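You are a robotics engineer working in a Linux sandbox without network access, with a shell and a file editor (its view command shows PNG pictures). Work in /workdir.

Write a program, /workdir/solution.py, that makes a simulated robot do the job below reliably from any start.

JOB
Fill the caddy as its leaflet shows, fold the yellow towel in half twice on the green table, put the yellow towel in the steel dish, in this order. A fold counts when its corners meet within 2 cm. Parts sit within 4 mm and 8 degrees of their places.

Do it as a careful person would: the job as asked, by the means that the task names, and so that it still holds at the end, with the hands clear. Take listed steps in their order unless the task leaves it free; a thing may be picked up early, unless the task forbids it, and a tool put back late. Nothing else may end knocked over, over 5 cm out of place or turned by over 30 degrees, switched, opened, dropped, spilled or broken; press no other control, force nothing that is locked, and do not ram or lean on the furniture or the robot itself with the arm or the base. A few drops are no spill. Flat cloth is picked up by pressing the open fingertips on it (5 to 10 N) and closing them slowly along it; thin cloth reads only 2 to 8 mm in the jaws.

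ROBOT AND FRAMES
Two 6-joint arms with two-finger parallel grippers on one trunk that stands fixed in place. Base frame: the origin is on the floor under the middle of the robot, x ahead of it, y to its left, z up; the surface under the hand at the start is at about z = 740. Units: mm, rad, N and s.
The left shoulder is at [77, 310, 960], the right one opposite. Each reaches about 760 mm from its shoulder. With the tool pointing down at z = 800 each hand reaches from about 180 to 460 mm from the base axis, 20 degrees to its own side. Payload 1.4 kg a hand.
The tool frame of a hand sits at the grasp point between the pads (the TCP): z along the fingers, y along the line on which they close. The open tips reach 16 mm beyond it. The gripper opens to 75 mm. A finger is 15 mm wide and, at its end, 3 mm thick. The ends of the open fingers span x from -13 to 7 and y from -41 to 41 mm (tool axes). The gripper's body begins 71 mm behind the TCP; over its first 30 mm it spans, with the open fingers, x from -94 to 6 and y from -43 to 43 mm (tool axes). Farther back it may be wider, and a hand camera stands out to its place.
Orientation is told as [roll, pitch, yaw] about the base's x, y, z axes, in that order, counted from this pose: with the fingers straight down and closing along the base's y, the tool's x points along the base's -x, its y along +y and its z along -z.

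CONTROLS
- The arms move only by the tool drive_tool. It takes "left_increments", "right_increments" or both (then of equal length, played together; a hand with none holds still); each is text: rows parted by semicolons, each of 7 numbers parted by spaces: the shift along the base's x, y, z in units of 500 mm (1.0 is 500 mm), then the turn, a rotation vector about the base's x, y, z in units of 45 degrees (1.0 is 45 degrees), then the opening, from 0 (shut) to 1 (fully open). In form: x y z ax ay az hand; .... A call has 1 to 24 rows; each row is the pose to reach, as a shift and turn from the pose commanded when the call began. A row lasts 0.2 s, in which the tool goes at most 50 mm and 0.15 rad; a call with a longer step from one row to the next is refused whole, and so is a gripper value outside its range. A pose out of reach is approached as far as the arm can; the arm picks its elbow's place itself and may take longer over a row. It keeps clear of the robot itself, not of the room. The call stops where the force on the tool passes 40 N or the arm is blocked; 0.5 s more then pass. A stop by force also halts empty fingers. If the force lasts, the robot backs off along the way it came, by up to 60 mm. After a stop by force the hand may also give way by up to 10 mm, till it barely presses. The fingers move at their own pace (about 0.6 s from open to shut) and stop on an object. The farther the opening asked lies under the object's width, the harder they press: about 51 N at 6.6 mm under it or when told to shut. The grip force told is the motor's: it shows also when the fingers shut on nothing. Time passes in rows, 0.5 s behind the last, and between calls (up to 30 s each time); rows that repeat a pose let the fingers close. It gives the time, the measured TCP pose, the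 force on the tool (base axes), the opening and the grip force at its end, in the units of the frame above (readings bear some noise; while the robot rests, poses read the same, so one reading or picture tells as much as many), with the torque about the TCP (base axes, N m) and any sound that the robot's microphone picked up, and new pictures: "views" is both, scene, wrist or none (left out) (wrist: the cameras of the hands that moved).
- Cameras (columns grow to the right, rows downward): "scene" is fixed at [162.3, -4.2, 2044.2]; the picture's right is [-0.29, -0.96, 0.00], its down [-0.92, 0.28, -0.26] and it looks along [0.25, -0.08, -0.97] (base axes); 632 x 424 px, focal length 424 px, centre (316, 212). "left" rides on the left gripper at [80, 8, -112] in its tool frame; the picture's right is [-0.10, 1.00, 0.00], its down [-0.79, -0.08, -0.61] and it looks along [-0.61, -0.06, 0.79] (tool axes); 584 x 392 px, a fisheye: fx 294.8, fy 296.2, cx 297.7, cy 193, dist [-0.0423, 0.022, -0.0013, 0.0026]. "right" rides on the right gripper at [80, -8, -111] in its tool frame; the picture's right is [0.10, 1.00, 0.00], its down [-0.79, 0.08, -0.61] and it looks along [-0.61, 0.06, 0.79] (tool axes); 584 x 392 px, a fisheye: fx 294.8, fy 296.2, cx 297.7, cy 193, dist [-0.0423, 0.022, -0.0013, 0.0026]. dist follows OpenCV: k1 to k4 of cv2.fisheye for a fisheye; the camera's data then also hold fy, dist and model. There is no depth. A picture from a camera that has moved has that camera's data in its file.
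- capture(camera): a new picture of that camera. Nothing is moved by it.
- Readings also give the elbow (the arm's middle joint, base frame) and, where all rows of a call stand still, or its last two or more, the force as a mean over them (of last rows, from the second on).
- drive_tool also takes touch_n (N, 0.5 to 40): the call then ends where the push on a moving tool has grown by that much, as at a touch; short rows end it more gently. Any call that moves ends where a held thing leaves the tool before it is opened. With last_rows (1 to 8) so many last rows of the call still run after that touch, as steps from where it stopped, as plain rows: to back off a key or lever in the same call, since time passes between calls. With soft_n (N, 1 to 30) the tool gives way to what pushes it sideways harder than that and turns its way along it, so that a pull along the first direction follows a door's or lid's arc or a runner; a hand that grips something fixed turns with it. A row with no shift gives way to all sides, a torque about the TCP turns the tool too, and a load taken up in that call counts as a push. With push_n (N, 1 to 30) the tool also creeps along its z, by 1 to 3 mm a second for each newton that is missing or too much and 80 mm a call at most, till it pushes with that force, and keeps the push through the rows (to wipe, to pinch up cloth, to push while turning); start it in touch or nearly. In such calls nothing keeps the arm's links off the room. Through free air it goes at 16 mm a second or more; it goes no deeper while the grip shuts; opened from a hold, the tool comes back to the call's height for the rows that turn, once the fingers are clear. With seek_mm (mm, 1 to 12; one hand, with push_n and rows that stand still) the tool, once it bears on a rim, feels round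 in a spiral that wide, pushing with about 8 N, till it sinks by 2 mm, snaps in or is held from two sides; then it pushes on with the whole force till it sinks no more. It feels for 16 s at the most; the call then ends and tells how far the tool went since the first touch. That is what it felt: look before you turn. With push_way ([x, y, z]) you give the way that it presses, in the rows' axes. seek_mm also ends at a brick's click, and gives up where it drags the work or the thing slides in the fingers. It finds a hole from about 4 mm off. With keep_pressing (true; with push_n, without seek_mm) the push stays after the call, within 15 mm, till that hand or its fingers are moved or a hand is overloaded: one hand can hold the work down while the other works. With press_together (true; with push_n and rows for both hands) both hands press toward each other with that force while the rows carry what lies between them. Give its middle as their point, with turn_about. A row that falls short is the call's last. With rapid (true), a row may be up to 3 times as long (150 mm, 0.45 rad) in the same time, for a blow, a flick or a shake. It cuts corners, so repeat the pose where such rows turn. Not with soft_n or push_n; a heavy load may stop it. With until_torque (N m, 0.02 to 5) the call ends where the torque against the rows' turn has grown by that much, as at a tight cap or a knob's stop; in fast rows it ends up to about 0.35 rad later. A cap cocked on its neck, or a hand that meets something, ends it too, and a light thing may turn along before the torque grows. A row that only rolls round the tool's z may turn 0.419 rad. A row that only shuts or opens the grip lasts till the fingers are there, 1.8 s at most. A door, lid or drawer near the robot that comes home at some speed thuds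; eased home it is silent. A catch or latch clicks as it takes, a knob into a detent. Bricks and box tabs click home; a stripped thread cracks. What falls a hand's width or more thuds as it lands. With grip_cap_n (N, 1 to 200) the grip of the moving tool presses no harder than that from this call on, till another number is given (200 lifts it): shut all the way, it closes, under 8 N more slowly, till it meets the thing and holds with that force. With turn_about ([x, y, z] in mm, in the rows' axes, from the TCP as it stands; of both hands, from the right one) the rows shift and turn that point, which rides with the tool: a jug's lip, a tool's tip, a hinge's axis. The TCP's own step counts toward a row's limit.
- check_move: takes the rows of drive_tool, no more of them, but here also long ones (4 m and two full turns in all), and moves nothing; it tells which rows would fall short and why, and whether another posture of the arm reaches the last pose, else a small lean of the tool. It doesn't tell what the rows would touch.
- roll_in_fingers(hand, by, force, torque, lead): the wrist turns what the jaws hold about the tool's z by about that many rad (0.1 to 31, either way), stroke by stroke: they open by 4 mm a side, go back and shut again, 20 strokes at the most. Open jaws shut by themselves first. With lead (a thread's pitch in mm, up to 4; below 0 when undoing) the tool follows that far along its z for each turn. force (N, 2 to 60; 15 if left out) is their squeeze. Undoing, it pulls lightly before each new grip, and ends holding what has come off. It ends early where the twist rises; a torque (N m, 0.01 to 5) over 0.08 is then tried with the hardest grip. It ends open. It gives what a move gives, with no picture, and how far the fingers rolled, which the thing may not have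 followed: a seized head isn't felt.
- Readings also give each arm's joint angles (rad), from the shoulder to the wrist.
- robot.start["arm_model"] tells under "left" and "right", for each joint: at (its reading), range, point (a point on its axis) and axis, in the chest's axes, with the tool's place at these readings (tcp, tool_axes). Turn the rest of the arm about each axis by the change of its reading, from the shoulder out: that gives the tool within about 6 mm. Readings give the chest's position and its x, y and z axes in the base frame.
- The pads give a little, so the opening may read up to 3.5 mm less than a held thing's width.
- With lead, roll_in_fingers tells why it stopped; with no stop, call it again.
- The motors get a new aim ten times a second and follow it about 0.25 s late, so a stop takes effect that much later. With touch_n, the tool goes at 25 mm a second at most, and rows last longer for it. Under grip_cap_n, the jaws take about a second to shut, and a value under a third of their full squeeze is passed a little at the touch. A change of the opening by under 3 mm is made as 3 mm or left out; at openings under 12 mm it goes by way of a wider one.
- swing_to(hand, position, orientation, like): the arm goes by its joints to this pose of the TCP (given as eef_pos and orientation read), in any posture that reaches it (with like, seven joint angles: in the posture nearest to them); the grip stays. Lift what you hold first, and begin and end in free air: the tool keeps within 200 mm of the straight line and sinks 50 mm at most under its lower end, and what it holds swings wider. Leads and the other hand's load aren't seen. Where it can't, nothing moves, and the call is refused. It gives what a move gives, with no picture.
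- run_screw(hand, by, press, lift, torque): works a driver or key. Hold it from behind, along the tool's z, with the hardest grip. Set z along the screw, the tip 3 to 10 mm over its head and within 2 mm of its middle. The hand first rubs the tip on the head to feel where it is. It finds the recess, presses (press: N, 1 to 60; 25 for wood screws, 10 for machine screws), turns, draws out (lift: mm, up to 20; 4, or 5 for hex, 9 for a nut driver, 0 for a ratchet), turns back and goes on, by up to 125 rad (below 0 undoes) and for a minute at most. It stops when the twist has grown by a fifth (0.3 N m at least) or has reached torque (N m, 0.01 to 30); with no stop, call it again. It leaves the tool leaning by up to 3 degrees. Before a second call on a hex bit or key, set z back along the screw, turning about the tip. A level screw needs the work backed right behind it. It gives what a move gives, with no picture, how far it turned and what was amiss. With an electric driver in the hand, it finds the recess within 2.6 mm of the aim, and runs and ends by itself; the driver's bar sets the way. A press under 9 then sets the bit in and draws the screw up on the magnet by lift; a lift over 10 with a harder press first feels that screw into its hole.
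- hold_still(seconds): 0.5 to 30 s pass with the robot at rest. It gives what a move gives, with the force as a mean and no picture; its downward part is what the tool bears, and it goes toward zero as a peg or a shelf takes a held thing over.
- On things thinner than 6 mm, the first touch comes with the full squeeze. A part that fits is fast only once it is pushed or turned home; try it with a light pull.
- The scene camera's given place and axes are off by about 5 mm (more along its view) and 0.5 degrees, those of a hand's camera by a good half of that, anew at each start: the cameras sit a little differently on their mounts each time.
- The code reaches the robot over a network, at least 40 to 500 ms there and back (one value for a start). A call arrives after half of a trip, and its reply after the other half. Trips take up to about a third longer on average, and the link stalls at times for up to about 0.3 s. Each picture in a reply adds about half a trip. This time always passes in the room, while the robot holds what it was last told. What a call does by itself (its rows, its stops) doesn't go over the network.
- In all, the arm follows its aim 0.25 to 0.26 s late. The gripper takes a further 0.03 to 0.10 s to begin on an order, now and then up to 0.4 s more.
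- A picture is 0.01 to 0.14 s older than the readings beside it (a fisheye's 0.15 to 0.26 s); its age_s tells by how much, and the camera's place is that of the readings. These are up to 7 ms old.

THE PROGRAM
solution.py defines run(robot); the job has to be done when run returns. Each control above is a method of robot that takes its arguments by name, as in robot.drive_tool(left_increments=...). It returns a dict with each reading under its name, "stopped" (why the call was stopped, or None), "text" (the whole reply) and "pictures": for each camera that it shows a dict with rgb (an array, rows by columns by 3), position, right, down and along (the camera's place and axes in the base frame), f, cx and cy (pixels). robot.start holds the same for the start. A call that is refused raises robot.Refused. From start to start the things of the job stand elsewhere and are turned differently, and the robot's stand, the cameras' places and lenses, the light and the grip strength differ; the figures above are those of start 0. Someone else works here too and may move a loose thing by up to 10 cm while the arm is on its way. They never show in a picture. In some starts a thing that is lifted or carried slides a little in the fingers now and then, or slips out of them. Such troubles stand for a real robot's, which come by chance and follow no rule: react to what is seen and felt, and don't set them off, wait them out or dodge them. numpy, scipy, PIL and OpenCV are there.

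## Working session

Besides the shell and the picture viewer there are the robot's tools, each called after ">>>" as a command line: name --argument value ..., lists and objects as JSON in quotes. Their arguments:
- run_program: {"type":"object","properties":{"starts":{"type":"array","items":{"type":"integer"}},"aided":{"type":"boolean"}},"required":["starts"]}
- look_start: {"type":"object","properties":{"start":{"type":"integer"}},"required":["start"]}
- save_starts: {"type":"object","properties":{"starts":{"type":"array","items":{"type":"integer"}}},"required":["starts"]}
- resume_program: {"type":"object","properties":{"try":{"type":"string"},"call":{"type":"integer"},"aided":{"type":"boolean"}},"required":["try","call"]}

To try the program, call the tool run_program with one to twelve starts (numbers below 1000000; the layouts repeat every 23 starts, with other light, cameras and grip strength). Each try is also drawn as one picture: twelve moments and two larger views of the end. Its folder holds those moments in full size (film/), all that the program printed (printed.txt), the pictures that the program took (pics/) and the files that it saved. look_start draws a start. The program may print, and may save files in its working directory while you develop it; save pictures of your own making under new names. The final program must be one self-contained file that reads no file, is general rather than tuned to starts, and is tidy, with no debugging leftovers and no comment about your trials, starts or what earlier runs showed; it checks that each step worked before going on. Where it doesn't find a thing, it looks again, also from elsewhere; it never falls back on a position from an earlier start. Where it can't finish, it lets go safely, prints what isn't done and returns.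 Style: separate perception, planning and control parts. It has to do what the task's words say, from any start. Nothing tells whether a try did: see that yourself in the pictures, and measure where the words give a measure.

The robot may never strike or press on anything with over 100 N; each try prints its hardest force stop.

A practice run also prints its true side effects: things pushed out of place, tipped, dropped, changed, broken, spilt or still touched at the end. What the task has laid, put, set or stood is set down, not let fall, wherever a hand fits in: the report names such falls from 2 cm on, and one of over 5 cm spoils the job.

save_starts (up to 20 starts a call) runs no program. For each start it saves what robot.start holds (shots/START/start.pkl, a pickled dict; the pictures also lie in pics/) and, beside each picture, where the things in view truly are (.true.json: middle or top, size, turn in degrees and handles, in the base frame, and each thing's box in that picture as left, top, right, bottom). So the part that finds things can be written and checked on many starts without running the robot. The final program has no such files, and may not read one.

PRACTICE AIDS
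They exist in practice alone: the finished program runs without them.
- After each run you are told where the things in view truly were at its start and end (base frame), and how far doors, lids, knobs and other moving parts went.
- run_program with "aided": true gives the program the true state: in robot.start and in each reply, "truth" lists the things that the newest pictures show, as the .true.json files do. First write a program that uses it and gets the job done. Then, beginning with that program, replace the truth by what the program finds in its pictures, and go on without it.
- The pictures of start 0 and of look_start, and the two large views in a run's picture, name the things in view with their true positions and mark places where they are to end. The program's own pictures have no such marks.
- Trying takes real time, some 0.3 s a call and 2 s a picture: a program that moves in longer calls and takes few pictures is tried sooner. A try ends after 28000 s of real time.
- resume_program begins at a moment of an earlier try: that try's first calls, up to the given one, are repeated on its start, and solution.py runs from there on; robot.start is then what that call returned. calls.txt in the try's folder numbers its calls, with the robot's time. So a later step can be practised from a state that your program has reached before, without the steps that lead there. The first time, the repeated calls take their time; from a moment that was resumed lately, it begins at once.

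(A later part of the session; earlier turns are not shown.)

```bash
cd /workdir; cat src/f_rig.py src/g_moves.py src/e_space.py
```

```text
from e_cloth import *  # build: drop

# ======================================================================================
# Control: the arms, moved in true poses
# ======================================================================================
MOST_ROWS = 24
JOINT_STIFFNESS = 1000.0 * np.array([80.0, 80.0, 80.0, 10.0, 10.0, 10.0])


class Arm:
    """One arm's latest readings and the pose that it was last told to take."""

    def __init__(self, side, start):
        self.side = side
        self.kinematics = Kinematics(start["arm_model"][side], np.array(start["chest position"], float))
        self.take(start)
        self.aim, self.opening = self.read, FULL_OPENING
        self.aim_is_exact = True
        self.nominal_mount = self.read.inverse() @ Camera(start["pictures"][side]).pose

    def take(self, reply):
        def reading(name):
            return np.array(reply[f"{self.side}_{name}"], float)

        turn = Rotation.from_euler("xyz", reading("orientation")).as_matrix()
        self.read = Pose(reading("eef_pos"), turn @ FINGERS_DOWN)
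        self.q = reading("joint angles")[list(Kinematics.MOVING)]
        self.force = reading("mean force" if f"{self.side}_mean force" in reply else "wrist_force")
        self.width = float(reading("grip_width"))

    def give(self, pose, force, point):
        """How far the command must lie beyond `pose` for the hand to exert `force` at `point`."""
        q = self.kinematics.inverse(pose)[0]
        tool, points, axes = self.kinematics.chain(q)
        torques = np.cross(axes, point - points) @ force
        return tool.twist_to(self.kinematics.forward(q + torques / JOINT_STIFFNESS))


class Rig:
    """Drives the robot: turns true poses into rows, follows the commands and takes pictures."""

    def __init__(self, robot):
        self.robot = robot
        self.arms = {side: Arm(side, robot.start) for side in SIDES}
        self.kinematics = {side: arm.kinematics for side, arm in self.arms.items()}
        self.calibration = Calibration(self.kinematics)
        self.reply, self.at_rest = robot.start, True
        for side, arm in self.arms.items():
            view = View(side, robot.start["pictures"][side], arm.read, arm.q, arm.width)
            self.calibration.mounts[side] = measure_mount([view], arm.nominal_mount)

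    def hand(self, side):
        """Where the hand truly is."""
        return self.calibration.true_tool(side, self.arms[side].read, self.arms[side].q)

    def drive(self, paths, openings=None, **options):
        """Play commanded poses (and openings in mm) row by row; tells whether all rows ran."""
        openings = openings or {}
        count = max(len(rows) for rows in (*paths.values(), *openings.values()))
        for first in range(0, count, MOST_ROWS):
            arguments = {}
            for side in {*paths, *openings}:
                arm = self.arms[side]
                path, widths = paths.get(side, [arm.aim]), openings.get(side, [arm.opening])
                rows = []
                for k in range(first, min(count, first + MOST_ROWS)):
                    pose, width = path[min(k, len(path) - 1)], widths[min(k, len(widths) - 1)]
                    twist = arm.aim.twist_to(pose)
                    numbers = [*twist[:3] / 500, *twist[3:] / (math.pi / 4), np.clip(width / FULL_OPENING, 0, 1)]
                    rows.append(" ".join(f"{number:.5f}" for number in numbers))
                arguments[f"{side}_increments"] = "; ".join(rows)
                arm.aim, arm.opening = pose, width
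            self.take(self.robot.drive_tool(views="none", **arguments, **options))
            if self.reply["stopped"] is not None or "out of reach" in self.reply["text"]:
                for side in {*paths, *openings}:
                    self.arms[side].aim, self.arms[side].aim_is_exact = self.arms[side].read, False
                return False
        return True

    def renew_aim(self, side):
        """In free air, give the arm its aim anew if a call that ended early has left that in doubt."""
        arm = self.arms[side]
        if arm.aim_is_exact:
            return
        angles = Rotation.from_matrix(arm.aim.R @ FINGERS_DOWN.T).as_euler("xyz")
        note('renew', side, arm.aim.twist_to(arm.read) * [1, 1, 1, 57, 57, 57])
        try:
            self.take(self.robot.swing_to(hand=side, position=arm.aim.p.tolist(), orientation=angles.tolist(),
                                          like=[float(angle) for angle in self.reply[f"{side}_joint angles"]]))
        except self.robot.Refused as refusal:
            note('refused', refusal)
            return
        note('renewed', side, arm.aim.twist_to(arm.read) * [1, 1, 1, 57, 57, 57], self.reply['stopped'])
        arm.aim_is_exact = self.reply["stopped"] is None

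    def take(self, reply):
        self.reply, self.at_rest = reply, False
        for arm in self.arms.values():
            arm.take(reply)

    def follow(self, ways, step=45.0, turn=0.13, rest=1, openings=None, **options):
        """Move the hands through true poses on straight lines; all hands pass their n-th pose together."""
        paths = {side: [] for side in ways}
        for k in range(max(len(way) for way in ways.values())):
            legs = {}
            for side, way in ways.items():
                start = paths[side][-1] if paths[side] else self.arms[side].aim
                legs[side] = (start, self.calibration.reading_for(side, way[min(k, len(way) - 1)]))
            count = max(len(straight(start, end, step, turn)) for start, end in legs.values())
            for side, (start, end) in legs.items():
                paths[side] += [start.toward(end, (n + 1) / count) for n in range(count)]
        return self.drive({side: path + path[-1:] * rest for side, path in paths.items()}, openings, **options)

    def move(self, side, *way, opening=None, **options):
        return self.follow({side: way}, openings=None if opening is None else {side: [opening]}, **options)

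    def play(self, side, poses, openings=None):
        """Move the hand through true poses, one a row."""
        path = [self.calibration.reading_for(side, pose) for pose in poses]
        return self.drive({side: straight(self.arms[side].aim, path[0]) + path[1:]}, openings and {side: openings})

    def nudge(self, twists, step=20.0, rest=1, **options):
        """Shift the commands by these twists, whatever they were."""
        paths = {side: straight(self.arms[side].aim, self.arms[side].aim.nudged(twist), step, 0.1)
                 for side, twist in twists.items()}
        return self.drive({side: path + path[-1:] * rest for side, path in paths.items()}, **options)

    def settle(self, goals, tolerance=0.6, rounds=3):
        """Correct the commands until the hands rest at these true poses."""
        for _ in range(rounds):
            misses = {side: self.hand(side).twist_to(goal) for side, goal in goals.items()}
            misses = {side: miss for side, miss in misses.items()
                      if max(np.linalg.norm(miss[:3]), 60 * np.linalg.norm(miss[3:])) > tolerance}
            if not misses or not self.nudge(misses):
                break

    def grip(self, openings, rows=4, **options):
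        """Bring the fingers to these openings (mm) evenly over so many rows."""
        ramps = {side: list(np.linspace(self.arms[side].opening, width, rows + 1)[1:])
                 for side, width in openings.items()}
        return self.drive({}, ramps, **options)

    def picture(self, side):
        """A new view from the resting hand, placed by the arm's model."""
        if not self.at_rest:
            self.take(self.robot.hold_still(seconds=0.5))
            self.at_rest = True
        arm = self.arms[side]
        picture = self.robot.capture(camera=side)["pictures"][side]
        read = Camera(picture).pose @ arm.nominal_mount.inverse()
        view = View(side, picture, read, arm.kinematics.inverse(read)[0], arm.width)
        view.mask_hand(self.calibration.mounts[side])
        self.calibration.place(view)
        return view
from f_rig import *  # build: drop

# Hand poses (x, y, z, yaw, tilt) from which the cameras together see all of the table that the arms reach.
STATIONS = {"left": [(280, 230, 960, -0.15, -0.05), (400, 130, 1000, -0.35, 0.15), (450, 170, 1010, -0.15, 0.45),
                     (460, 400, 1010, 0.1, 0.35), (330, 450, 970, 0.3, 0.05)],
            "right": [(280, -570, 970, -0.6, 0.05), (400, -520, 1010, -0.3, 0.3), (460, -300, 1010, 0.0, 0.45),
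                      (410, -130, 1000, 0.2, 0.2), (260, -110, 960, 0.6, 0.0)]}
STATION_SHIFTS = ((0.0, 0.0, 0.0), (-25.0, 45.0, 25.0), (-10.0, -45.0, -15.0))


class Trouble(Exception):
    """A step did not go as planned; whoever asked for it may look again and retry."""


class Load:
    """A part in a hand, at `grip` in the tool frame."""

    def __init__(self, name, grip):
        self.name, self.shape, self.grip = name, SHAPES[name], grip

    def balls(self):
        balls = self.shape.balls()
        return np.column_stack([self.grip.to_world(balls[:, :3]), balls[:, 3]])

    def solid(self, hand):
        return Solid(self.shape, hand @ self.grip)


class Operator:
    """Planned moves and looks, shared by the steps of the job."""

    def __init__(self, robot):
        self.rig = Rig(robot)
        self.calibration = self.rig.calibration
        self.scene = Scene(self.calibration)
        self.space = Space(self.scene)
        self.loads = {side: None for side in SIDES}
        self.surveys = 0

    def note_arms(self):
        for side in SIDES:
            self.space.note_arm(side, self.rig.hand(side), self.rig.arms[side].opening)

    def go(self, side, goal, opening=None, ignore=(), lift=0.0, again=True):
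        """Take the hand to a true pose through free air, after lifting it straight up by `lift`."""
        self.note_arms()
        width, load = max(self.rig.arms[side].width, opening or 0.0), self.loads[side]
        start = self.rig.hand(side).shifted(lift * UP)
        way = self.space.route(side, start, goal, width, load and load.balls(), ignore)
        if way is None:
            raise Trouble(f"the {side} hand has no free way")
        first = straight(self.rig.hand(side), start, 20.0) + [start] if lift else []
        if not self.rig.move(side, *first, *way, opening=opening, step=49.5, turn=0.148):
            note('cut', self.rig.reply['text'][:260])
            if again and self.rig.reply["stopped"] is None:
                return self.go(side, goal, opening, ignore, again=False)
            raise Trouble(f"the {side} hand was stopped on its way")
        if goal.p[2] > TABLE_Z + 150.0:
            self.rig.renew_aim(side)
        self.rig.settle({side: goal}, 9.0, 1)
        if np.linalg.norm(self.rig.hand(side).p - goal.p) > 15.0:
            raise Trouble(f"the {side} hand has not arrived")

    def rise(self, side, height):
        """Lift the hand by up to this much, as straight as its reach allows."""
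        hand = self.rig.hand(side)
        for rise in np.arange(height, 0.0, -10.0):
            goal = self.space.lifted(side, hand, hand.p[2] + rise)
            if goal is not None and np.linalg.norm((goal.p - hand.p)[:2]) < 0.4 * rise:
                self.rig.move(side, goal, step=20.0)
                return

    def rest_pose(self, side):
        sign = 1.0 if side == "left" else -1.0
        return Pose((260.0, sign * 520.0, 960.0), hand_axes(sign * 0.8, 0.1))

    def park(self, side):
        if np.linalg.norm(self.rig.hand(side).p - self.rest_pose(side).p) > 30.0:
            self.go(side, self.rest_pose(side))

    def look(self, side, expect_caddy=False):
        """A view from the hand, placed exactly; the scene learns from it."""
        view = self.rig.picture(side)
        held = [load.solid(self.rig.hand(hand)) for hand, load in self.loads.items() if load]
        view.shows_caddy = self.scene.align(view, held)
        if view.shows_caddy is False and expect_caddy:
            view.shows_caddy = self.scene.find_caddy([view], held)
        self.scene.check_parts(view, held)
        return view

    def view(self, side, points, heights, avoid=(), expect_caddy=False):
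        """Move the open hand to where its camera shows the points, and look."""
        self.note_arms()
        pose = self.space.viewpoint(side, np.atleast_2d(points), heights, self.rig.hand(side), avoid)
        if pose is None:
            raise Trouble(f"the {side} hand has no place to look from")
        self.go(side, pose, None if self.loads[side] else FULL_OPENING)
        return self.look(side, expect_caddy)

    def survey(self):
        """Look over the whole table with both hands, from other places each time, and find everything anew."""
        views, shift = [], STATION_SHIFTS[self.surveys % len(STATION_SHIFTS)]
        self.surveys += 1
        for side in SIDES if self.scene.things else ():
            self.park(side)
        for stations in zip(*STATIONS.values()):
            goals = {side: Pose(np.add(station[:3], shift), hand_axes(*station[3:]))
                     for side, station in zip(STATIONS, stations)}
            ways = {side: self.space.sweep(side, self.rig.hand(side), goal) for side, goal in goals.items()}
            self.rig.follow(ways, 49.5, 0.148, rest=2, openings={side: [FULL_OPENING] for side in SIDES})
            views += [self.rig.picture(side) for side in SIDES]
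        self.scene.take_in(views, [load.name for load in self.loads.values() if load])
from d_scene import *  # build: drop

# ======================================================================================
# Planning: free space, routes and viewpoints
# ======================================================================================
FULL_OPENING = 75.0
TIP_REACH = 19.0
ROW_STEP, ROW_TURN = 45.0, 0.13


def other(side):
    return SIDES[1 - SIDES.index(side)]


def straight(start, end, step=ROW_STEP, turn=ROW_TURN):
    """Poses along a straight line, at most `step` mm and `turn` rad apart."""
    twist = start.twist_to(end)
    count = max(1, math.ceil(max(np.linalg.norm(twist[:3]) / step, np.linalg.norm(twist[3:]) / turn) - 1e-6))
    return [start.nudged(twist * (k + 1) / count) for k in range(count)]


@functools.lru_cache(maxsize=None)
def hand_balls(side, opening):
    """The hand as balls (x, y, z, radius) in its tool frame."""
    balls = []
    for sign in (1.0, -1.0):
        for z in (TIP_REACH - 2, 8.0, 0.0, -8.0, -16.0, -24.0, -32.0, -42.0, -54.0):
            thick, far = finger_thickness(z), finger_far_edge(z)
            for share in np.linspace(0.0, 1.0, 2 + int((6.0 - far) / 12)):
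                x = 5.0 + share * (far - 4.0)
                balls.append((x, sign * (opening / 2 + 1.0 + thick * (1.0 - 0.6 * share) - 2.0), z, 2.0))
                balls.append((x, sign * (opening / 2 + 2.0), z, 2.0))
    balls += [(x, y, -72.0, 13.0) for x in np.linspace(-88, -5, 6) for y in np.linspace(-38, 38, 6)]
    balls += [(-44.0, 0.0, z, 33.0) for z in (-105.0, -135.0, -165.0)]
    across = 8.0 if side == "left" else -8.0
    balls += [(x, across, -122.0, 7.0) for x in np.linspace(-5, 65, 6)] + [(88.0, across, -121.0, 22.0)]
    return np.array(balls)


def tip_pose(point, axes):
    """The hand with these axes whose fingertips reach down to `point`."""
    tips = axes @ np.array([0.0, 0.0, TIP_REACH])
    lowest = tips[2] - 6.5 * abs(axes[2, 0])
    return Pose(np.asarray(point, float) - (tips[0], tips[1], lowest), axes)


class Space:
    """What the arms must keep clear of, and ways for them that do."""

    def __init__(self, scene):
        self.scene, self.calibration = scene, scene.calibration
        self.kinematics = {side: errors.kinematics for side, errors in self.calibration.errors.items()}
        post = Shape((0, 0), (68, 0, "black"), (68, 300, "black"), (0, 300, "black"))
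        self.body = [PLATE, Block.box(Pose((-60.0, 0.0, 1300.0), np.eye(3)), (60.0, 60.0, 600.0))]
        self.body += [Solid.standing(post, self.kinematics[side].base) for side in SIDES]
        self.arms = {}

    def reaches(self, side, pose, least=0.04):
        kinematics = self.kinematics[side]
        margin = kinematics.margin(pose)
        if margin < least - 0.1 or margin > least + 0.25:
            return margin > least
        return kinematics.margin(self.calibration.reading_for(side, pose)) > least

    def balls(self, side, pose, opening, load=None):
        """The hand, what it holds (balls in the tool frame), the wrist and the forearm as balls."""
        hand = hand_balls(side, round(opening))
        hand = hand if load is None else np.vstack([hand, load])
        kinematics = self.kinematics[side]
        joints = kinematics.chain(kinematics.inverse(pose)[0])[1]
        links = [joints[3] + share * (joints[2] - joints[3]) for share in np.linspace(0.0, 0.8, 5)]
        links += [joints[4], (joints[3] + joints[4]) / 2]
        return np.vstack([np.column_stack([pose.to_world(hand[:, :3]), hand[:, 3]]),
                          np.column_stack([links, np.full(len(links), 38.0)])])

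    def note_arm(self, side, pose, opening):
        self.arms[side] = self.balls(side, pose, opening)

    @staticmethod
    def gap(first, second):
        """The least distance between two sets of balls."""
        return float(np.min(distance.cdist(first[:, :3], second[:, :3]) - first[:, 3:] - second[:, 3]))

    def clearance(self, side, pose, opening, load=None, ignore=()):
        """The least distance from the arm to the things, the robot's body and (unless ignored) the other arm."""
        balls = self.balls(side, pose, opening, load)
        gaps = [min(thing.gap(balls) for thing in self.body)]
        if gaps[0] < 35.0:
            as_read = self.balls(side, self.calibration.reading_for(side, pose), opening)
            gaps.append(min(thing.gap(as_read) for thing in self.body) - 6.0)
        gaps += [thing.gap(balls) for name, thing in self.scene.things.items() if name not in ignore]
        bulky = balls[balls[:, 3] > 5.0]
        gaps.append(np.min(bulky[:, 2] - bulky[:, 3]) - TABLE_Z)
        if other(side) in self.arms and "arm" not in ignore:
            gaps.append(self.gap(balls, self.arms[other(side)]) - 10.0)
        return float(min(gaps))

    def lifted(self, side, pose, z):
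        """The pose at another height, drawn back toward the shoulder as far as reach demands."""
        back = -heading(self.kinematics[side].azimuth(pose.p))
        for retreat in np.arange(0.0, 200.0, 12.0):
            trial = Pose(at_height(pose.p + retreat * back, z), pose.R)
            if self.reaches(side, trial, 0.07):
                return trial
        return None

    def sweep(self, side, start, end):
        """Poses on the way that the joints take from one pose to another, with the height kept even."""
        kinematics = self.kinematics[side]
        first, last = kinematics.inverse(start)[0], kinematics.inverse(end)[0]
        count = max(len(straight(start, end)), math.ceil(np.abs(last - first)[0] * 550 / ROW_STEP),
                    math.ceil(np.abs(last - first)[3:].max() / ROW_TURN * 0.8))
        poses = []
        for share in np.arange(1, count) / count:
            pose = kinematics.forward(first + share * (last - first))
            level = Pose(at_height(pose.p, start.p[2] + share * (end.p[2] - start.p[2])), pose.R)
            poses.append(level if kinematics.margin(level) > 0.16 else pose)
        return poses + [end]

    def route(self, side, start, goal, opening, load=None, ignore=(), margin=18.0):
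        """True poses that lead from start to goal, as low as the things between them allow; None if none do."""
        ends = [self.clearance(side, pose, opening, load, ignore) for pose in (start, goal)]
        best = (-np.inf, None)
        low, high = sorted((start.p[2], goal.p[2]))
        for z in [None] + [z for z in np.arange(low + 30.0, max(high, 1000.0) + 31.0, 35.0)]:
            first, last = (pose if z is None or pose.p[2] >= z else self.lifted(side, pose, z)
                           for pose in (start, goal))
            if first is None or last is None:
                continue
            way = (straight(start, first) if first is not start else []) + self.sweep(side, first, last)
            way += straight(last, goal) if last is not goal else []
            slack = np.inf
            for before, after in zip([start] + way, way):
                for pose in (before.toward(after, 0.5), after):
                    need = min(margin, *(end - 1.0 + 0.15 * np.linalg.norm((pose.p - place.p)[:2])
                                         for end, place in zip(ends, (start, goal))))
                    slack = min(slack, self.clearance(side, pose, opening, load, ignore) - need)
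                if slack < best[0]:
                    break
            if slack > best[0] and all(self.reaches(side, pose, 0.0) for pose in way):
                best = (slack, way)
            if best[0] >= 0.0:
                break
        return best[1] if best[0] > -0.5 * margin else None

    def viewpoint(self, side, points, heights, near=None, avoid=(), turns=(0.0, 0.5, -0.5, 1.1, -1.1, 1.6, -1.6)):
        """The hand pose whose camera shows most of the points, seen steeply; None if there is none."""
        mount, kinematics = self.calibration.mounts[side], self.kinematics[side]
        middle = points.mean(axis=0)
        azimuth = kinematics.azimuth(middle)
        trials = []
        for turn, tilt, height, aim in itertools.product(turns, (-0.15, 0.0, 0.2, 0.4, 0.6, 0.8), heights,
                                                         (0.15, 0.3, 0.45)):
            axes = rot_z(azimuth) @ rot((0.0, -tilt, 0.0)) @ rot_z(turn) @ FINGERS_DOWN
            sight = axes @ np.array([-math.sin(aim), 0.0, math.cos(aim)])
            eye = middle + sight * height / sight[2]
            pose = Pose(eye - axes @ mount.p, axes)
            if sight[2] > -0.4 or kinematics.margin(pose) < 0.05 or np.linalg.norm((pose.p - kinematics.base)[:2]) < 200.0:
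                continue
            local = (points - eye) @ axes
            ahead, across = np.arctan2(-local[:, 0], local[:, 2]), np.arctan2(local[:, 1], local[:, 2])
            shown = (ahead > 0.05) & (ahead < 0.52) & (np.abs(across) < 0.8)
            steep = (eye - points)[:, 2] / np.linalg.norm(eye - points, axis=1)
            score = np.mean(shown * steep) - 0.02 * abs(turn) - 0.05 * abs(aim - 0.3)
            score -= 0.0 if near is None else 1e-4 * np.linalg.norm(pose.p - near.p)
            score -= sum(0.5 for seen in avoid if np.linalg.norm(seen - eye) < 70.0)
            trials.append((score, pose))
        for score, pose in sorted(trials, key=lambda trial: -trial[0]):
            if self.reaches(side, pose, 0.12) and self.clearance(side, pose, FULL_OPENING) > 25.0:
                return pose
        return None
```

```bash
cd /workdir; cat src/x1.py src/x2.py src/x3.py src/dev.py; cat solution.py; cat w/sol_022.py; cat src/a_geom.py | sed -n 1,110p
```

```text
"""dev-only: aided experiment helpers (2)"""
from h_caddy import *
import dev, pickle, time, os, types
np.set_printoptions(precision=1,suppress=True,linewidth=170)
def ticket(path='/workdir/w/ticket'):
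    k=0
    while True:
        try: os.close(os.open(f'{path}_{k}',os.O_CREAT|os.O_EXCL)); return k
        except FileExistsError: k+=1
def fresh(robot,run,call):
    """an Operator for a resumed try without a pickled state"""
    L=dev.load(f'/workdir/runs/{run}/log.pkl'); robot=dev.Recorder(robot); robot.n=call
    op=Operator(types.SimpleNamespace(start=L[0][3])); rig=op.rig; rig.robot=robot
    for n,name,kw,r in L[1:call+1]:
        if name!='drive_tool': continue
        rig.take(r)
        for s in SIDES:
            if f'{s}_increments' in kw:
                row=np.array(kw[f'{s}_increments'].split(';')[-1].split(),float); a=rig.arms[s]
                a.aim=a.read if (r['stopped'] or 'out of reach' in r['text']) else a.aim.nudged(np.r_[row[:3]*500,row[3:6]*math.pi/4]); a.opening=row[6]*75
    for l in L[:call+1]:
        for t in l[3].get('truth',[]) or []: robot.truth[t['name']]=dict(t,call=l[0])
    return op
def save(op,tag,*more):
    r=op.rig.robot; op.rig.robot=None; pickle.dump((op,r.n,r.truth,*more),open(f'state_{tag}.pkl','wb')); op.rig.robot=r; note('saved',tag)
def resume(robot,path):
    op,n,truth,*more=pickle.load(open(path,'rb')); r=op.rig.robot=dev.Recorder(robot); r.truth.update({**truth,**r.truth}); r.n=n; return (op,*more)
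def tow(op,tag=''):
    r=op.rig.robot; t=r.truth['yellow towel']; c=np.array(t['own_corners'])
    note(tag,'corners',c.astype(int).tolist(),'open',t['lies_open'],'top',t['top_z'],'' if t['call']==r.n else 'OLD',{k:v for k,v in t.items() if k not in('name','centre','corners','top_z','own_corners','lies_open','box','call')} or ''); return c
def reach(op,side,p,yaw=None,tilt=0.0,rise=0,lean=False):
    az=op.space.kinematics[side].azimuth(p); yaw=az if yaw is None else yaw
    for t in np.arange(tilt,1.3,0.05):
        R=rot(-t*heading(az+math.pi/2))@hand_axes(yaw) if lean else hand_axes(yaw,t*np.sign(math.cos(yaw-az)))
        P=tip_pose(p,R)
        if op.space.reaches(side,P) and op.space.reaches(side,P.shifted((0,0,rise))): return P
def pinch(op,poses,opening=40,force=6,rows=6,lift=25,shot=()):
    rig=op.rig
    for k,P in poses.items(): op.go(k,P.shifted((0,0,45)),opening,ignore=('towel',))
    rig.follow({k:[P.shifted((0,0,8))] for k,P in poses.items()},step=25); rig.settle({k:P.shifted((0,0,8)) for k,P in poses.items()},1.0,2)
    up={k:rig.arms[k].aim for k in poses}; f0={k:rig.arms[k].force for k in poses}
    rig.nudge({k:np.array([0,0,-8,0,0,0])+rig.arms[k].give(P,-force*UP,P.to_world((0,0,16))) for k,P in poses.items()},step=10,rest=2)
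    for k,P in poses.items(): note(k,'press dev',P.twist_to(rig.hand(k))[:3],'f',rig.arms[k].force-f0[k],'tilt',round(math.degrees(math.acos(min(1,-P.R[2,2])))))
    for k in shot: rig.picture(k)
    if not rig.grip({k:0 for k in poses},rows): note('cut',rig.reply['stopped'][:70]); rig.grip({k:0 for k in poses},2)
    rig.drive({k:straight(rig.arms[k].aim,up[k].shifted((0,0,lift-8)),12,.1)+[up[k].shifted((0,0,lift-8))] for k in poses})
    for k in poses: note(k,'width',rig.arms[k].width)
    for k in shot: rig.picture(k)
    return {k:rig.arms[k].width>1.0 for k in poses}
def release(op,sides,opening=40,lift=60):
    op.rig.grip({k:opening for k in sides},3); op.rig.follow({k:[op.space.lifted(k,op.rig.hand(k),op.rig.hand(k).p[2]+lift)] for k in sides},step=25)
"""dev-only: towel experiments"""
from i_towel import *
from x1 import ticket,save,resume,tow
import dev,pickle,os,traceback
def top(op,M,tag):
    c=np.array(op.rig.robot.truth['yellow towel']['own_corners']); n=op.rig.robot.n
    im=np.nan_to_num(M.rgb).clip(0,255).astype(np.uint8)[::-1,::-1,::-1].copy(); px=lambda q:(int(M.grid.shape[1]-1-M.grid.cells(q)[1]),int(M.grid.shape[0]-1-M.grid.cells(q)[0]))
    for i,q in enumerate(c): cv2.circle(im,px(q),1,(0,0,255),-1); cv2.putText(im,str(i),(px(q)[0]+(-12,4,4,-12)[i],px(q)[1]+(12,-3,12,-3)[i]),0,.35,(0,0,255),1)
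    for q in M.corners()[:5] if tag=='hems' else (): cv2.putText(im,'%.1f'%q.flaw,(px(q.point-30*q.inward)[0]-10,px(q.point-30*q.inward)[1]+4),0,.4,(255,255,255),1)
    o=px(M.middle); o=np.clip(o,130,M.grid.shape[0]-130); cv2.imwrite(f'top_{n:03d}_{tag}.png',im[o[1]-130:o[1]+130,o[0]-130:o[0]+130]); pickle.dump((M.grid,M.rgb,M.quality,M.bare,c),open(f'map_{n:03d}.pkl','wb'))
def stack(c):
    """corner offsets, lowest first"""
    c=np.array(c); i=lambda v:str(np.round(v).astype(int).tolist()).replace(' ','')
    if distance.pdist(c[:,:2]).max()<120:
        c=c[np.argsort(c[:,2])]; return 'four '+i(c[0])+' '+' '.join(i(q-c[0]) for q in c[1:])+' max %.0f'%distance.pdist(c[:,:2]).max()
    out=[]
    for pair in sorted(((0,1),(2,3)),key=lambda p:-c[p[0],1]):
        a,b=sorted(c[list(pair)],key=lambda q:q[2]); out.append(i(a)+i(b-a))
    return 'pairs '+' '.join(out)
class Dev(TowelWork):
    ROUNDS=2; SLIDE=2.5
    def corners(s): return s.rig.robot.truth['yellow towel']['own_corners']
    def log(s,tag,shoot=True):
        if shoot:
            for k in SIDES: s.rig.picture(k)
        t=s.rig.robot.truth['yellow towel']
        note(tag,stack(s.corners()),'' if t['call']==s.rig.robot.n else 'OLD','tips',*[s.rig.hand(k).to_world(19*UP).round() for k in s.holds])
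    def log_map(s,M,tag,*more):
        top(s.operator,M,tag); note(tag,stack(s.corners()) if tag!='hems' else np.array(s.corners()).astype(int)[:,:2].tolist(),*more)
    def watch(s,p):
        P=s.planner.hand_at('left',at_height(p,900),-math.pi/2+.3,lean=True)
        try: s.operator.go('left',Pose(P.p,hand_axes(-math.pi/2+.3,.75)),75.)
        except Exception as e: note('nowatch',e)
def main(robot,opening,slide):
    robot=dev.Recorder(robot); op=Operator(robot); op.survey(); work=CaddyWork(op); note('lost',op.scene.lost,'V',opening,slide)
    ok=work.fill(); print('filled',ok,robot.n,'V',opening,slide)
    if not ok: return
    T=Dev(op); T.SLIDE=slide; site,y=T.planner.site(); home=op.calibration.caddy.p[1]
    if y>home: print('slid',work.slide_to(y))
    save(op,'caddy'); lower=None
    for k in range(9):
        try:
            hem=T.spread(); lower=hem and T.first_fold(hem)
            if lower: break
        except Trouble as e: print('TROUBLE',e,robot.n); note('TROUBLE',e); T.let_go()
    else: return print('no fold')
    try:
        mid=lambda F:F.to_world((96,0,0))
        F=T.measure(mid(line_between(lower)),195,280); save(op,'f1',F,lower); print('f1',stack(T.corners()))
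        for side in SIDES: T.true_up(side,F.corner(-1,OUTWARD[side]),2,lower[side],np.array([-5.,0,0]) if side=='left' else np.array([6.,0,0]))
        F=T.measure(F.frame.p,195,280); print('f1b',stack(T.corners())); save(op,'f1b',F,lower)
        low=F.corner(-1,-1).p; T.second_fold(F); F=T.measure(F.frame.to_world((0,-70,0)),195,143); print('f2',stack(T.corners())); save(op,'f2',F,lower)
        T.true_up('right',F.corner(-1,-1),4,low,np.array([3.,6,0])); F=T.measure(F.frame.p,195,143); print('f2b',stack(T.corners())); save(op,'f2b',F,lower)
        T.stow(F,opening); F=T.measure(op.scene.things['dish'].pose.p,195,143,750.); print('dish',stack(T.corners()))
    except Trouble as e: print('TROUBLE',e,robot.n,stack(T.corners())); note('TROUBLE',e)
"""dev-only: fold 2 by two hands, carry"""
from x2 import *
class Fold:
    def __init__(s,span,length,opening,force,thickness,depth,tilts,inset): s.__dict__.update(locals())
F2=Fold(195.,278.,52.,11.,(6.5,14.),35.,{'left':.35,'right':.5},24.)
def rc(F,x,y):
    c=F.corner(x,y); a,b=(c.R[:,0],c.R[:,1]) if x*y>0 else (c.R[:,1],c.R[:,0]); return Corner(c.p,a,b,0.,0)
class Dev3(Dev):
    def pinch2(s,side,corner,f,reach):
        for opening,force in ((f.opening,f.force),(f.opening+8,f.force+4)):
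            def mk(c):
                p=Pinch(side,c,'ahead' if side=='left' else 'behind',1.,f.tilts[side],opening); d=(f.inset-p.inset)*heading(p.yaw); p.inner+=d; p.point+=d; p.inset=f.inset; p.point[2]+=4
                return p,s.planner.hand_at(side,p.point,p.yaw,p.tilt,45.)
            p,P=mk(corner); s.hover(side,P,opening); seen=s.sight(side,corner.point,reach); note('sight',side,seen and (seen.point-corner.point,seen.flaw,seen.ahead*10,seen.behind*10)); s.log('hover')
            corner=seen; p,P=mk(corner); note('pose',P.p,tilt_of(P),p.yaw)
            if s.gather(side,P,Hold(opening,-np.sign(P.R[:,1]@p.inward),p),force,f.thickness): return
        raise Trouble('no pinch')
    def hands2(s,f,line,ahead,h,lean=True):
        return {k:s.planner.hand_at(k,line.to_world((ahead,OUTWARD[k]*(f.span/2-f.inset-1.5),h)),bearing(-OUTWARD[k]*line.R[:,1]),f.tilts[k],0. if lean else 45.,lean,1.1) for k in SIDES}
    def carry2(s,f,line,way,step=25.,rest=1):
        st=[s.hands2(f,line,*w) for w in way]; ok=s.rig.follow({k:[q[k] for q in st] for k in SIDES},step=step,rest=rest)
        note('carry',way[-1],'gap',s.space.gap(*[s.space.balls(k,st[-1][k],10.) for k in SIDES]),[s.rig.arms[k].width for k in SIDES],'' if ok else s.rig.reply['text'][:300])
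    def lower2(s,f,line,reach):
        found={}
        for k in SIDES:
            seen=s.sight(k,line.to_world((0,OUTWARD[k]*f.span/2,0)),reach); note('lower',k,seen and (seen.point,seen.flaw,seen.inward*10))
            if seen: found[k]=seen.point
        return found
    def fold2(s,F,f=F2,phi=.4,travel=170.):
        f.span=F.size[0]-4; s.operator.park('left'); S=rc(F,-1,1); s.pinch2('right',S,f,25.); s.log('right')
        p=s.holds['right'].pinch; ang=math.pi/2-2*math.atan(math.exp(-travel/195)); end=S.point+F.frame.R@(10,-travel,0)
        way=[s.planner.hand_at('right',at_height(S.point+k*(end-S.point)+rot_z(k*ang)@(p.inner-S.point),CLOTH_Z+h),p.yaw+k*ang,p.tilt,lean=True) for k,h in ((.2,45),(.5,55),(1,45))]
        s.rig.move('right',*way,step=20.); s.log('stepped')
        G=rc(F,1,1); R=rot_z(.6*ang); G=Corner(end+rot_z(ang)@(G.point-S.point),R@G.ahead,R@G.behind,0.,0); note('expect',G.point)
        s.pinch2('left',G,f,70.); s.log('both'); site=Pose((330,-70,CLOTH_Z),rot_z(phi))
        now=line_between({k:at_height(s.rig.hand(k).p,CLOTH_Z) for k in SIDES}); s.carry2(f,now,[(0,60)]); s.carry2(f,now.toward(site,.5),[(0,180)],rest=0)
        s.carry2(f,site,[(-10,290)],rest=3); s.log('hang'); s.carry2(f,site,[(15,255),(85,190),(185,100)]); s.log('apex')
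        s.carry2(f,site,[(130,90),(80,60)],22.); c=s.lower2(f,site.shifted((10,0,0)),65.); s.log('near',False)
        line=line_between(c); s.carry2(f,line,[(f.depth+15,45)],15.); c.update(s.lower2(f,line,15.)); s.log('before',False)
        s.leave(s.hands2(f,line_between(c),f.depth+2,11.,False),4.); s.log('left'); return line_between(c)
def fold2(robot,run,tag):
    op,F,lower=resume(robot,f'/workdir/runs/{run}/state_{tag}.pkl'); T=Dev3(op)
    try: line=T.fold2(F)
    except Trouble as e: return print('TROUBLE',e)
    M=T.map_towel(line.to_world((70,0,0)),100.,1.5); F=M.rectangle(bearing(line.R[:,0])); T.log_map(M,'f2',F.frame.p,F.size,F.stray); save(op,'f2',F); print(stack(T.corners()))
"""Development-only helpers (recording)."""
import pickle, cv2, numpy as np, time
class Recorder:
    def __init__(self, robot):
        self._r = robot; self.Refused = robot.Refused; self.start = robot.start; self.n = 0
        self.f = open('log.pkl', 'wb'); self._save('start', {}, robot.start); self.last = robot.start; self.truth = {}
        self._truth(robot.start); REC[0] = self
    def _truth(self, r):
        t = r.get('truth')
        if t:
            for th in (t['things'] if isinstance(t, dict) else t):
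                self.truth[th['name']] = dict(th, call=self.n)
    def _save(self, name, kw, r):
        r = dict(r); r['pictures'] = {c: dict(p, rgb=cv2.imencode('.png', p['rgb'])[1]) for c, p in r.get('pictures', {}).items()}
        pickle.dump((self.n, name, kw, r), self.f); self.f.flush()
    def __getattr__(self, name):
        fn = getattr(self._r, name)
        def call(**kw):
            self.n += 1
            r = fn(**kw); self._save(name, kw, r); self._truth(r); self.last = r
            return r
        return call
def load(path, decode=True):
    out = []
    with open(path, 'rb') as f:
        while True:
            try: n, name, kw, r = pickle.load(f)
            except (EOFError, pickle.UnpicklingError): break
            if decode:
                for p in r['pictures'].values(): p['rgb'] = cv2.imdecode(p['rgb'], 1)
            out.append((n, name, kw, r))
    return out
REC=[None]
def note(*a):
    np.set_printoptions(precision=1,suppress=True,linewidth=170)
    with open('dbg.txt','a') as f: print(REC[0].n if REC[0] else '',*[round(float(x),2) if isinstance(x,(float,np.floating)) else x for x in a],file=f)
import sys; sys.path.insert(0,'/workdir/src')
from x3 import *
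def run(robot): fold2(robot,'022_start54','f1b')
import sys; sys.path.insert(0,'/workdir/src')
from x2 import *
def run(robot):
    k=ticket(); main(robot,(64.,48.,36.)[k%3],(2.,4.)[k//3%2])
import functools
import itertools
import math

import cv2
import numpy as np
from scipy import ndimage, optimize
from scipy.spatial import distance
from scipy.spatial.transform import Rotation

# ======================================================================================
# Geometry
# ======================================================================================
SIDES = ("left", "right")
UP = np.array([0.0, 0.0, 1.0])
FINGERS_DOWN = np.diag([-1.0, 1.0, -1.0])


def unit(v):
    v = np.asarray(v, float)
    return v / max(np.linalg.norm(v), 1e-12)


def wrap(angle):
    return (angle + math.pi) % (2 * math.pi) - math.pi


def skew(v):
    return np.array([[0.0, -v[2], v[1]], [v[2], 0.0, -v[0]], [-v[1], v[0], 0.0]])


def rot(vector):
    """Rotation matrix of a rotation vector."""
    angle = math.sqrt(vector[0] ** 2 + vector[1] ** 2 + vector[2] ** 2)
    if angle < 1e-12:
        return np.eye(3)
    k = skew(np.asarray(vector, float) / angle)
    return np.eye(3) + math.sin(angle) * k + (1 - math.cos(angle)) * (k @ k)


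def rotvec(matrix):
    return cv2.Rodrigues(np.ascontiguousarray(matrix))[0].ravel()


def rot_z(angle):
    return rot((0.0, 0.0, angle))


def heading(angle):
    return np.array([math.cos(angle), math.sin(angle), 0.0])


def bearing(v):
    return math.atan2(v[1], v[0])


def at_height(point, z):
    return np.array([point[0], point[1], z], float)


def hand_axes(yaw, tilt=0.0, lean=0.0):
    """Tool axes: fingers down, camera looking along `yaw`, tips tilted that way and leant to its left."""
    return rot_z(yaw) @ rot((lean, 0.0, 0.0)) @ rot((0.0, -tilt, 0.0)) @ FINGERS_DOWN


class Pose:
    """A rigid placement: position p (mm) and axes R (as columns)."""

    def __init__(self, p, R):
        self.p = np.array(p, float)
        self.R = np.array(R, float)

    def __matmul__(self, other):
        return Pose(self.p + self.R @ other.p, self.R @ other.R)

    def inverse(self):
        return Pose(-self.R.T @ self.p, self.R.T)

    def to_world(self, points):
        return np.asarray(points, float) @ self.R.T + self.p

    def to_local(self, points):
        return (np.asarray(points, float) - self.p) @ self.R

    def shifted(self, shift):
        return Pose(self.p + np.asarray(shift, float), self.R)

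    def nudged(self, twist):
        """Shifted by twist[:3] and turned about its own origin by twist[3:], both in world axes."""
        return Pose(self.p + twist[:3], rot(twist[3:6]) @ self.R)

    def twist_to(self, other):
        return np.concatenate([other.p - self.p, rotvec(other.R @ self.R.T)])

    def toward(self, other, share):
        return self.nudged(self.twist_to(other) * share)


class Kinematics:
    """Forward and inverse kinematics of one arm, built from the robot's own arm model."""

    MOVING = (0, 1, 3, 4, 5, 6)
    SQUARE = np.array([0.0, 0.0, math.pi / 2, math.pi / 2, math.pi / 2, 0.0])

    def __init__(self, model, chest):
        pick = list(self.MOVING)
        self.limits = np.array(model["range"], float)[pick]
        self.zero = np.array(model["at"], float)[pick]
        self.axes = np.array([unit(a) for a in np.array(model["axis"], float)[pick]])
        self.points = np.array(model["point"], float)[pick] + chest
```

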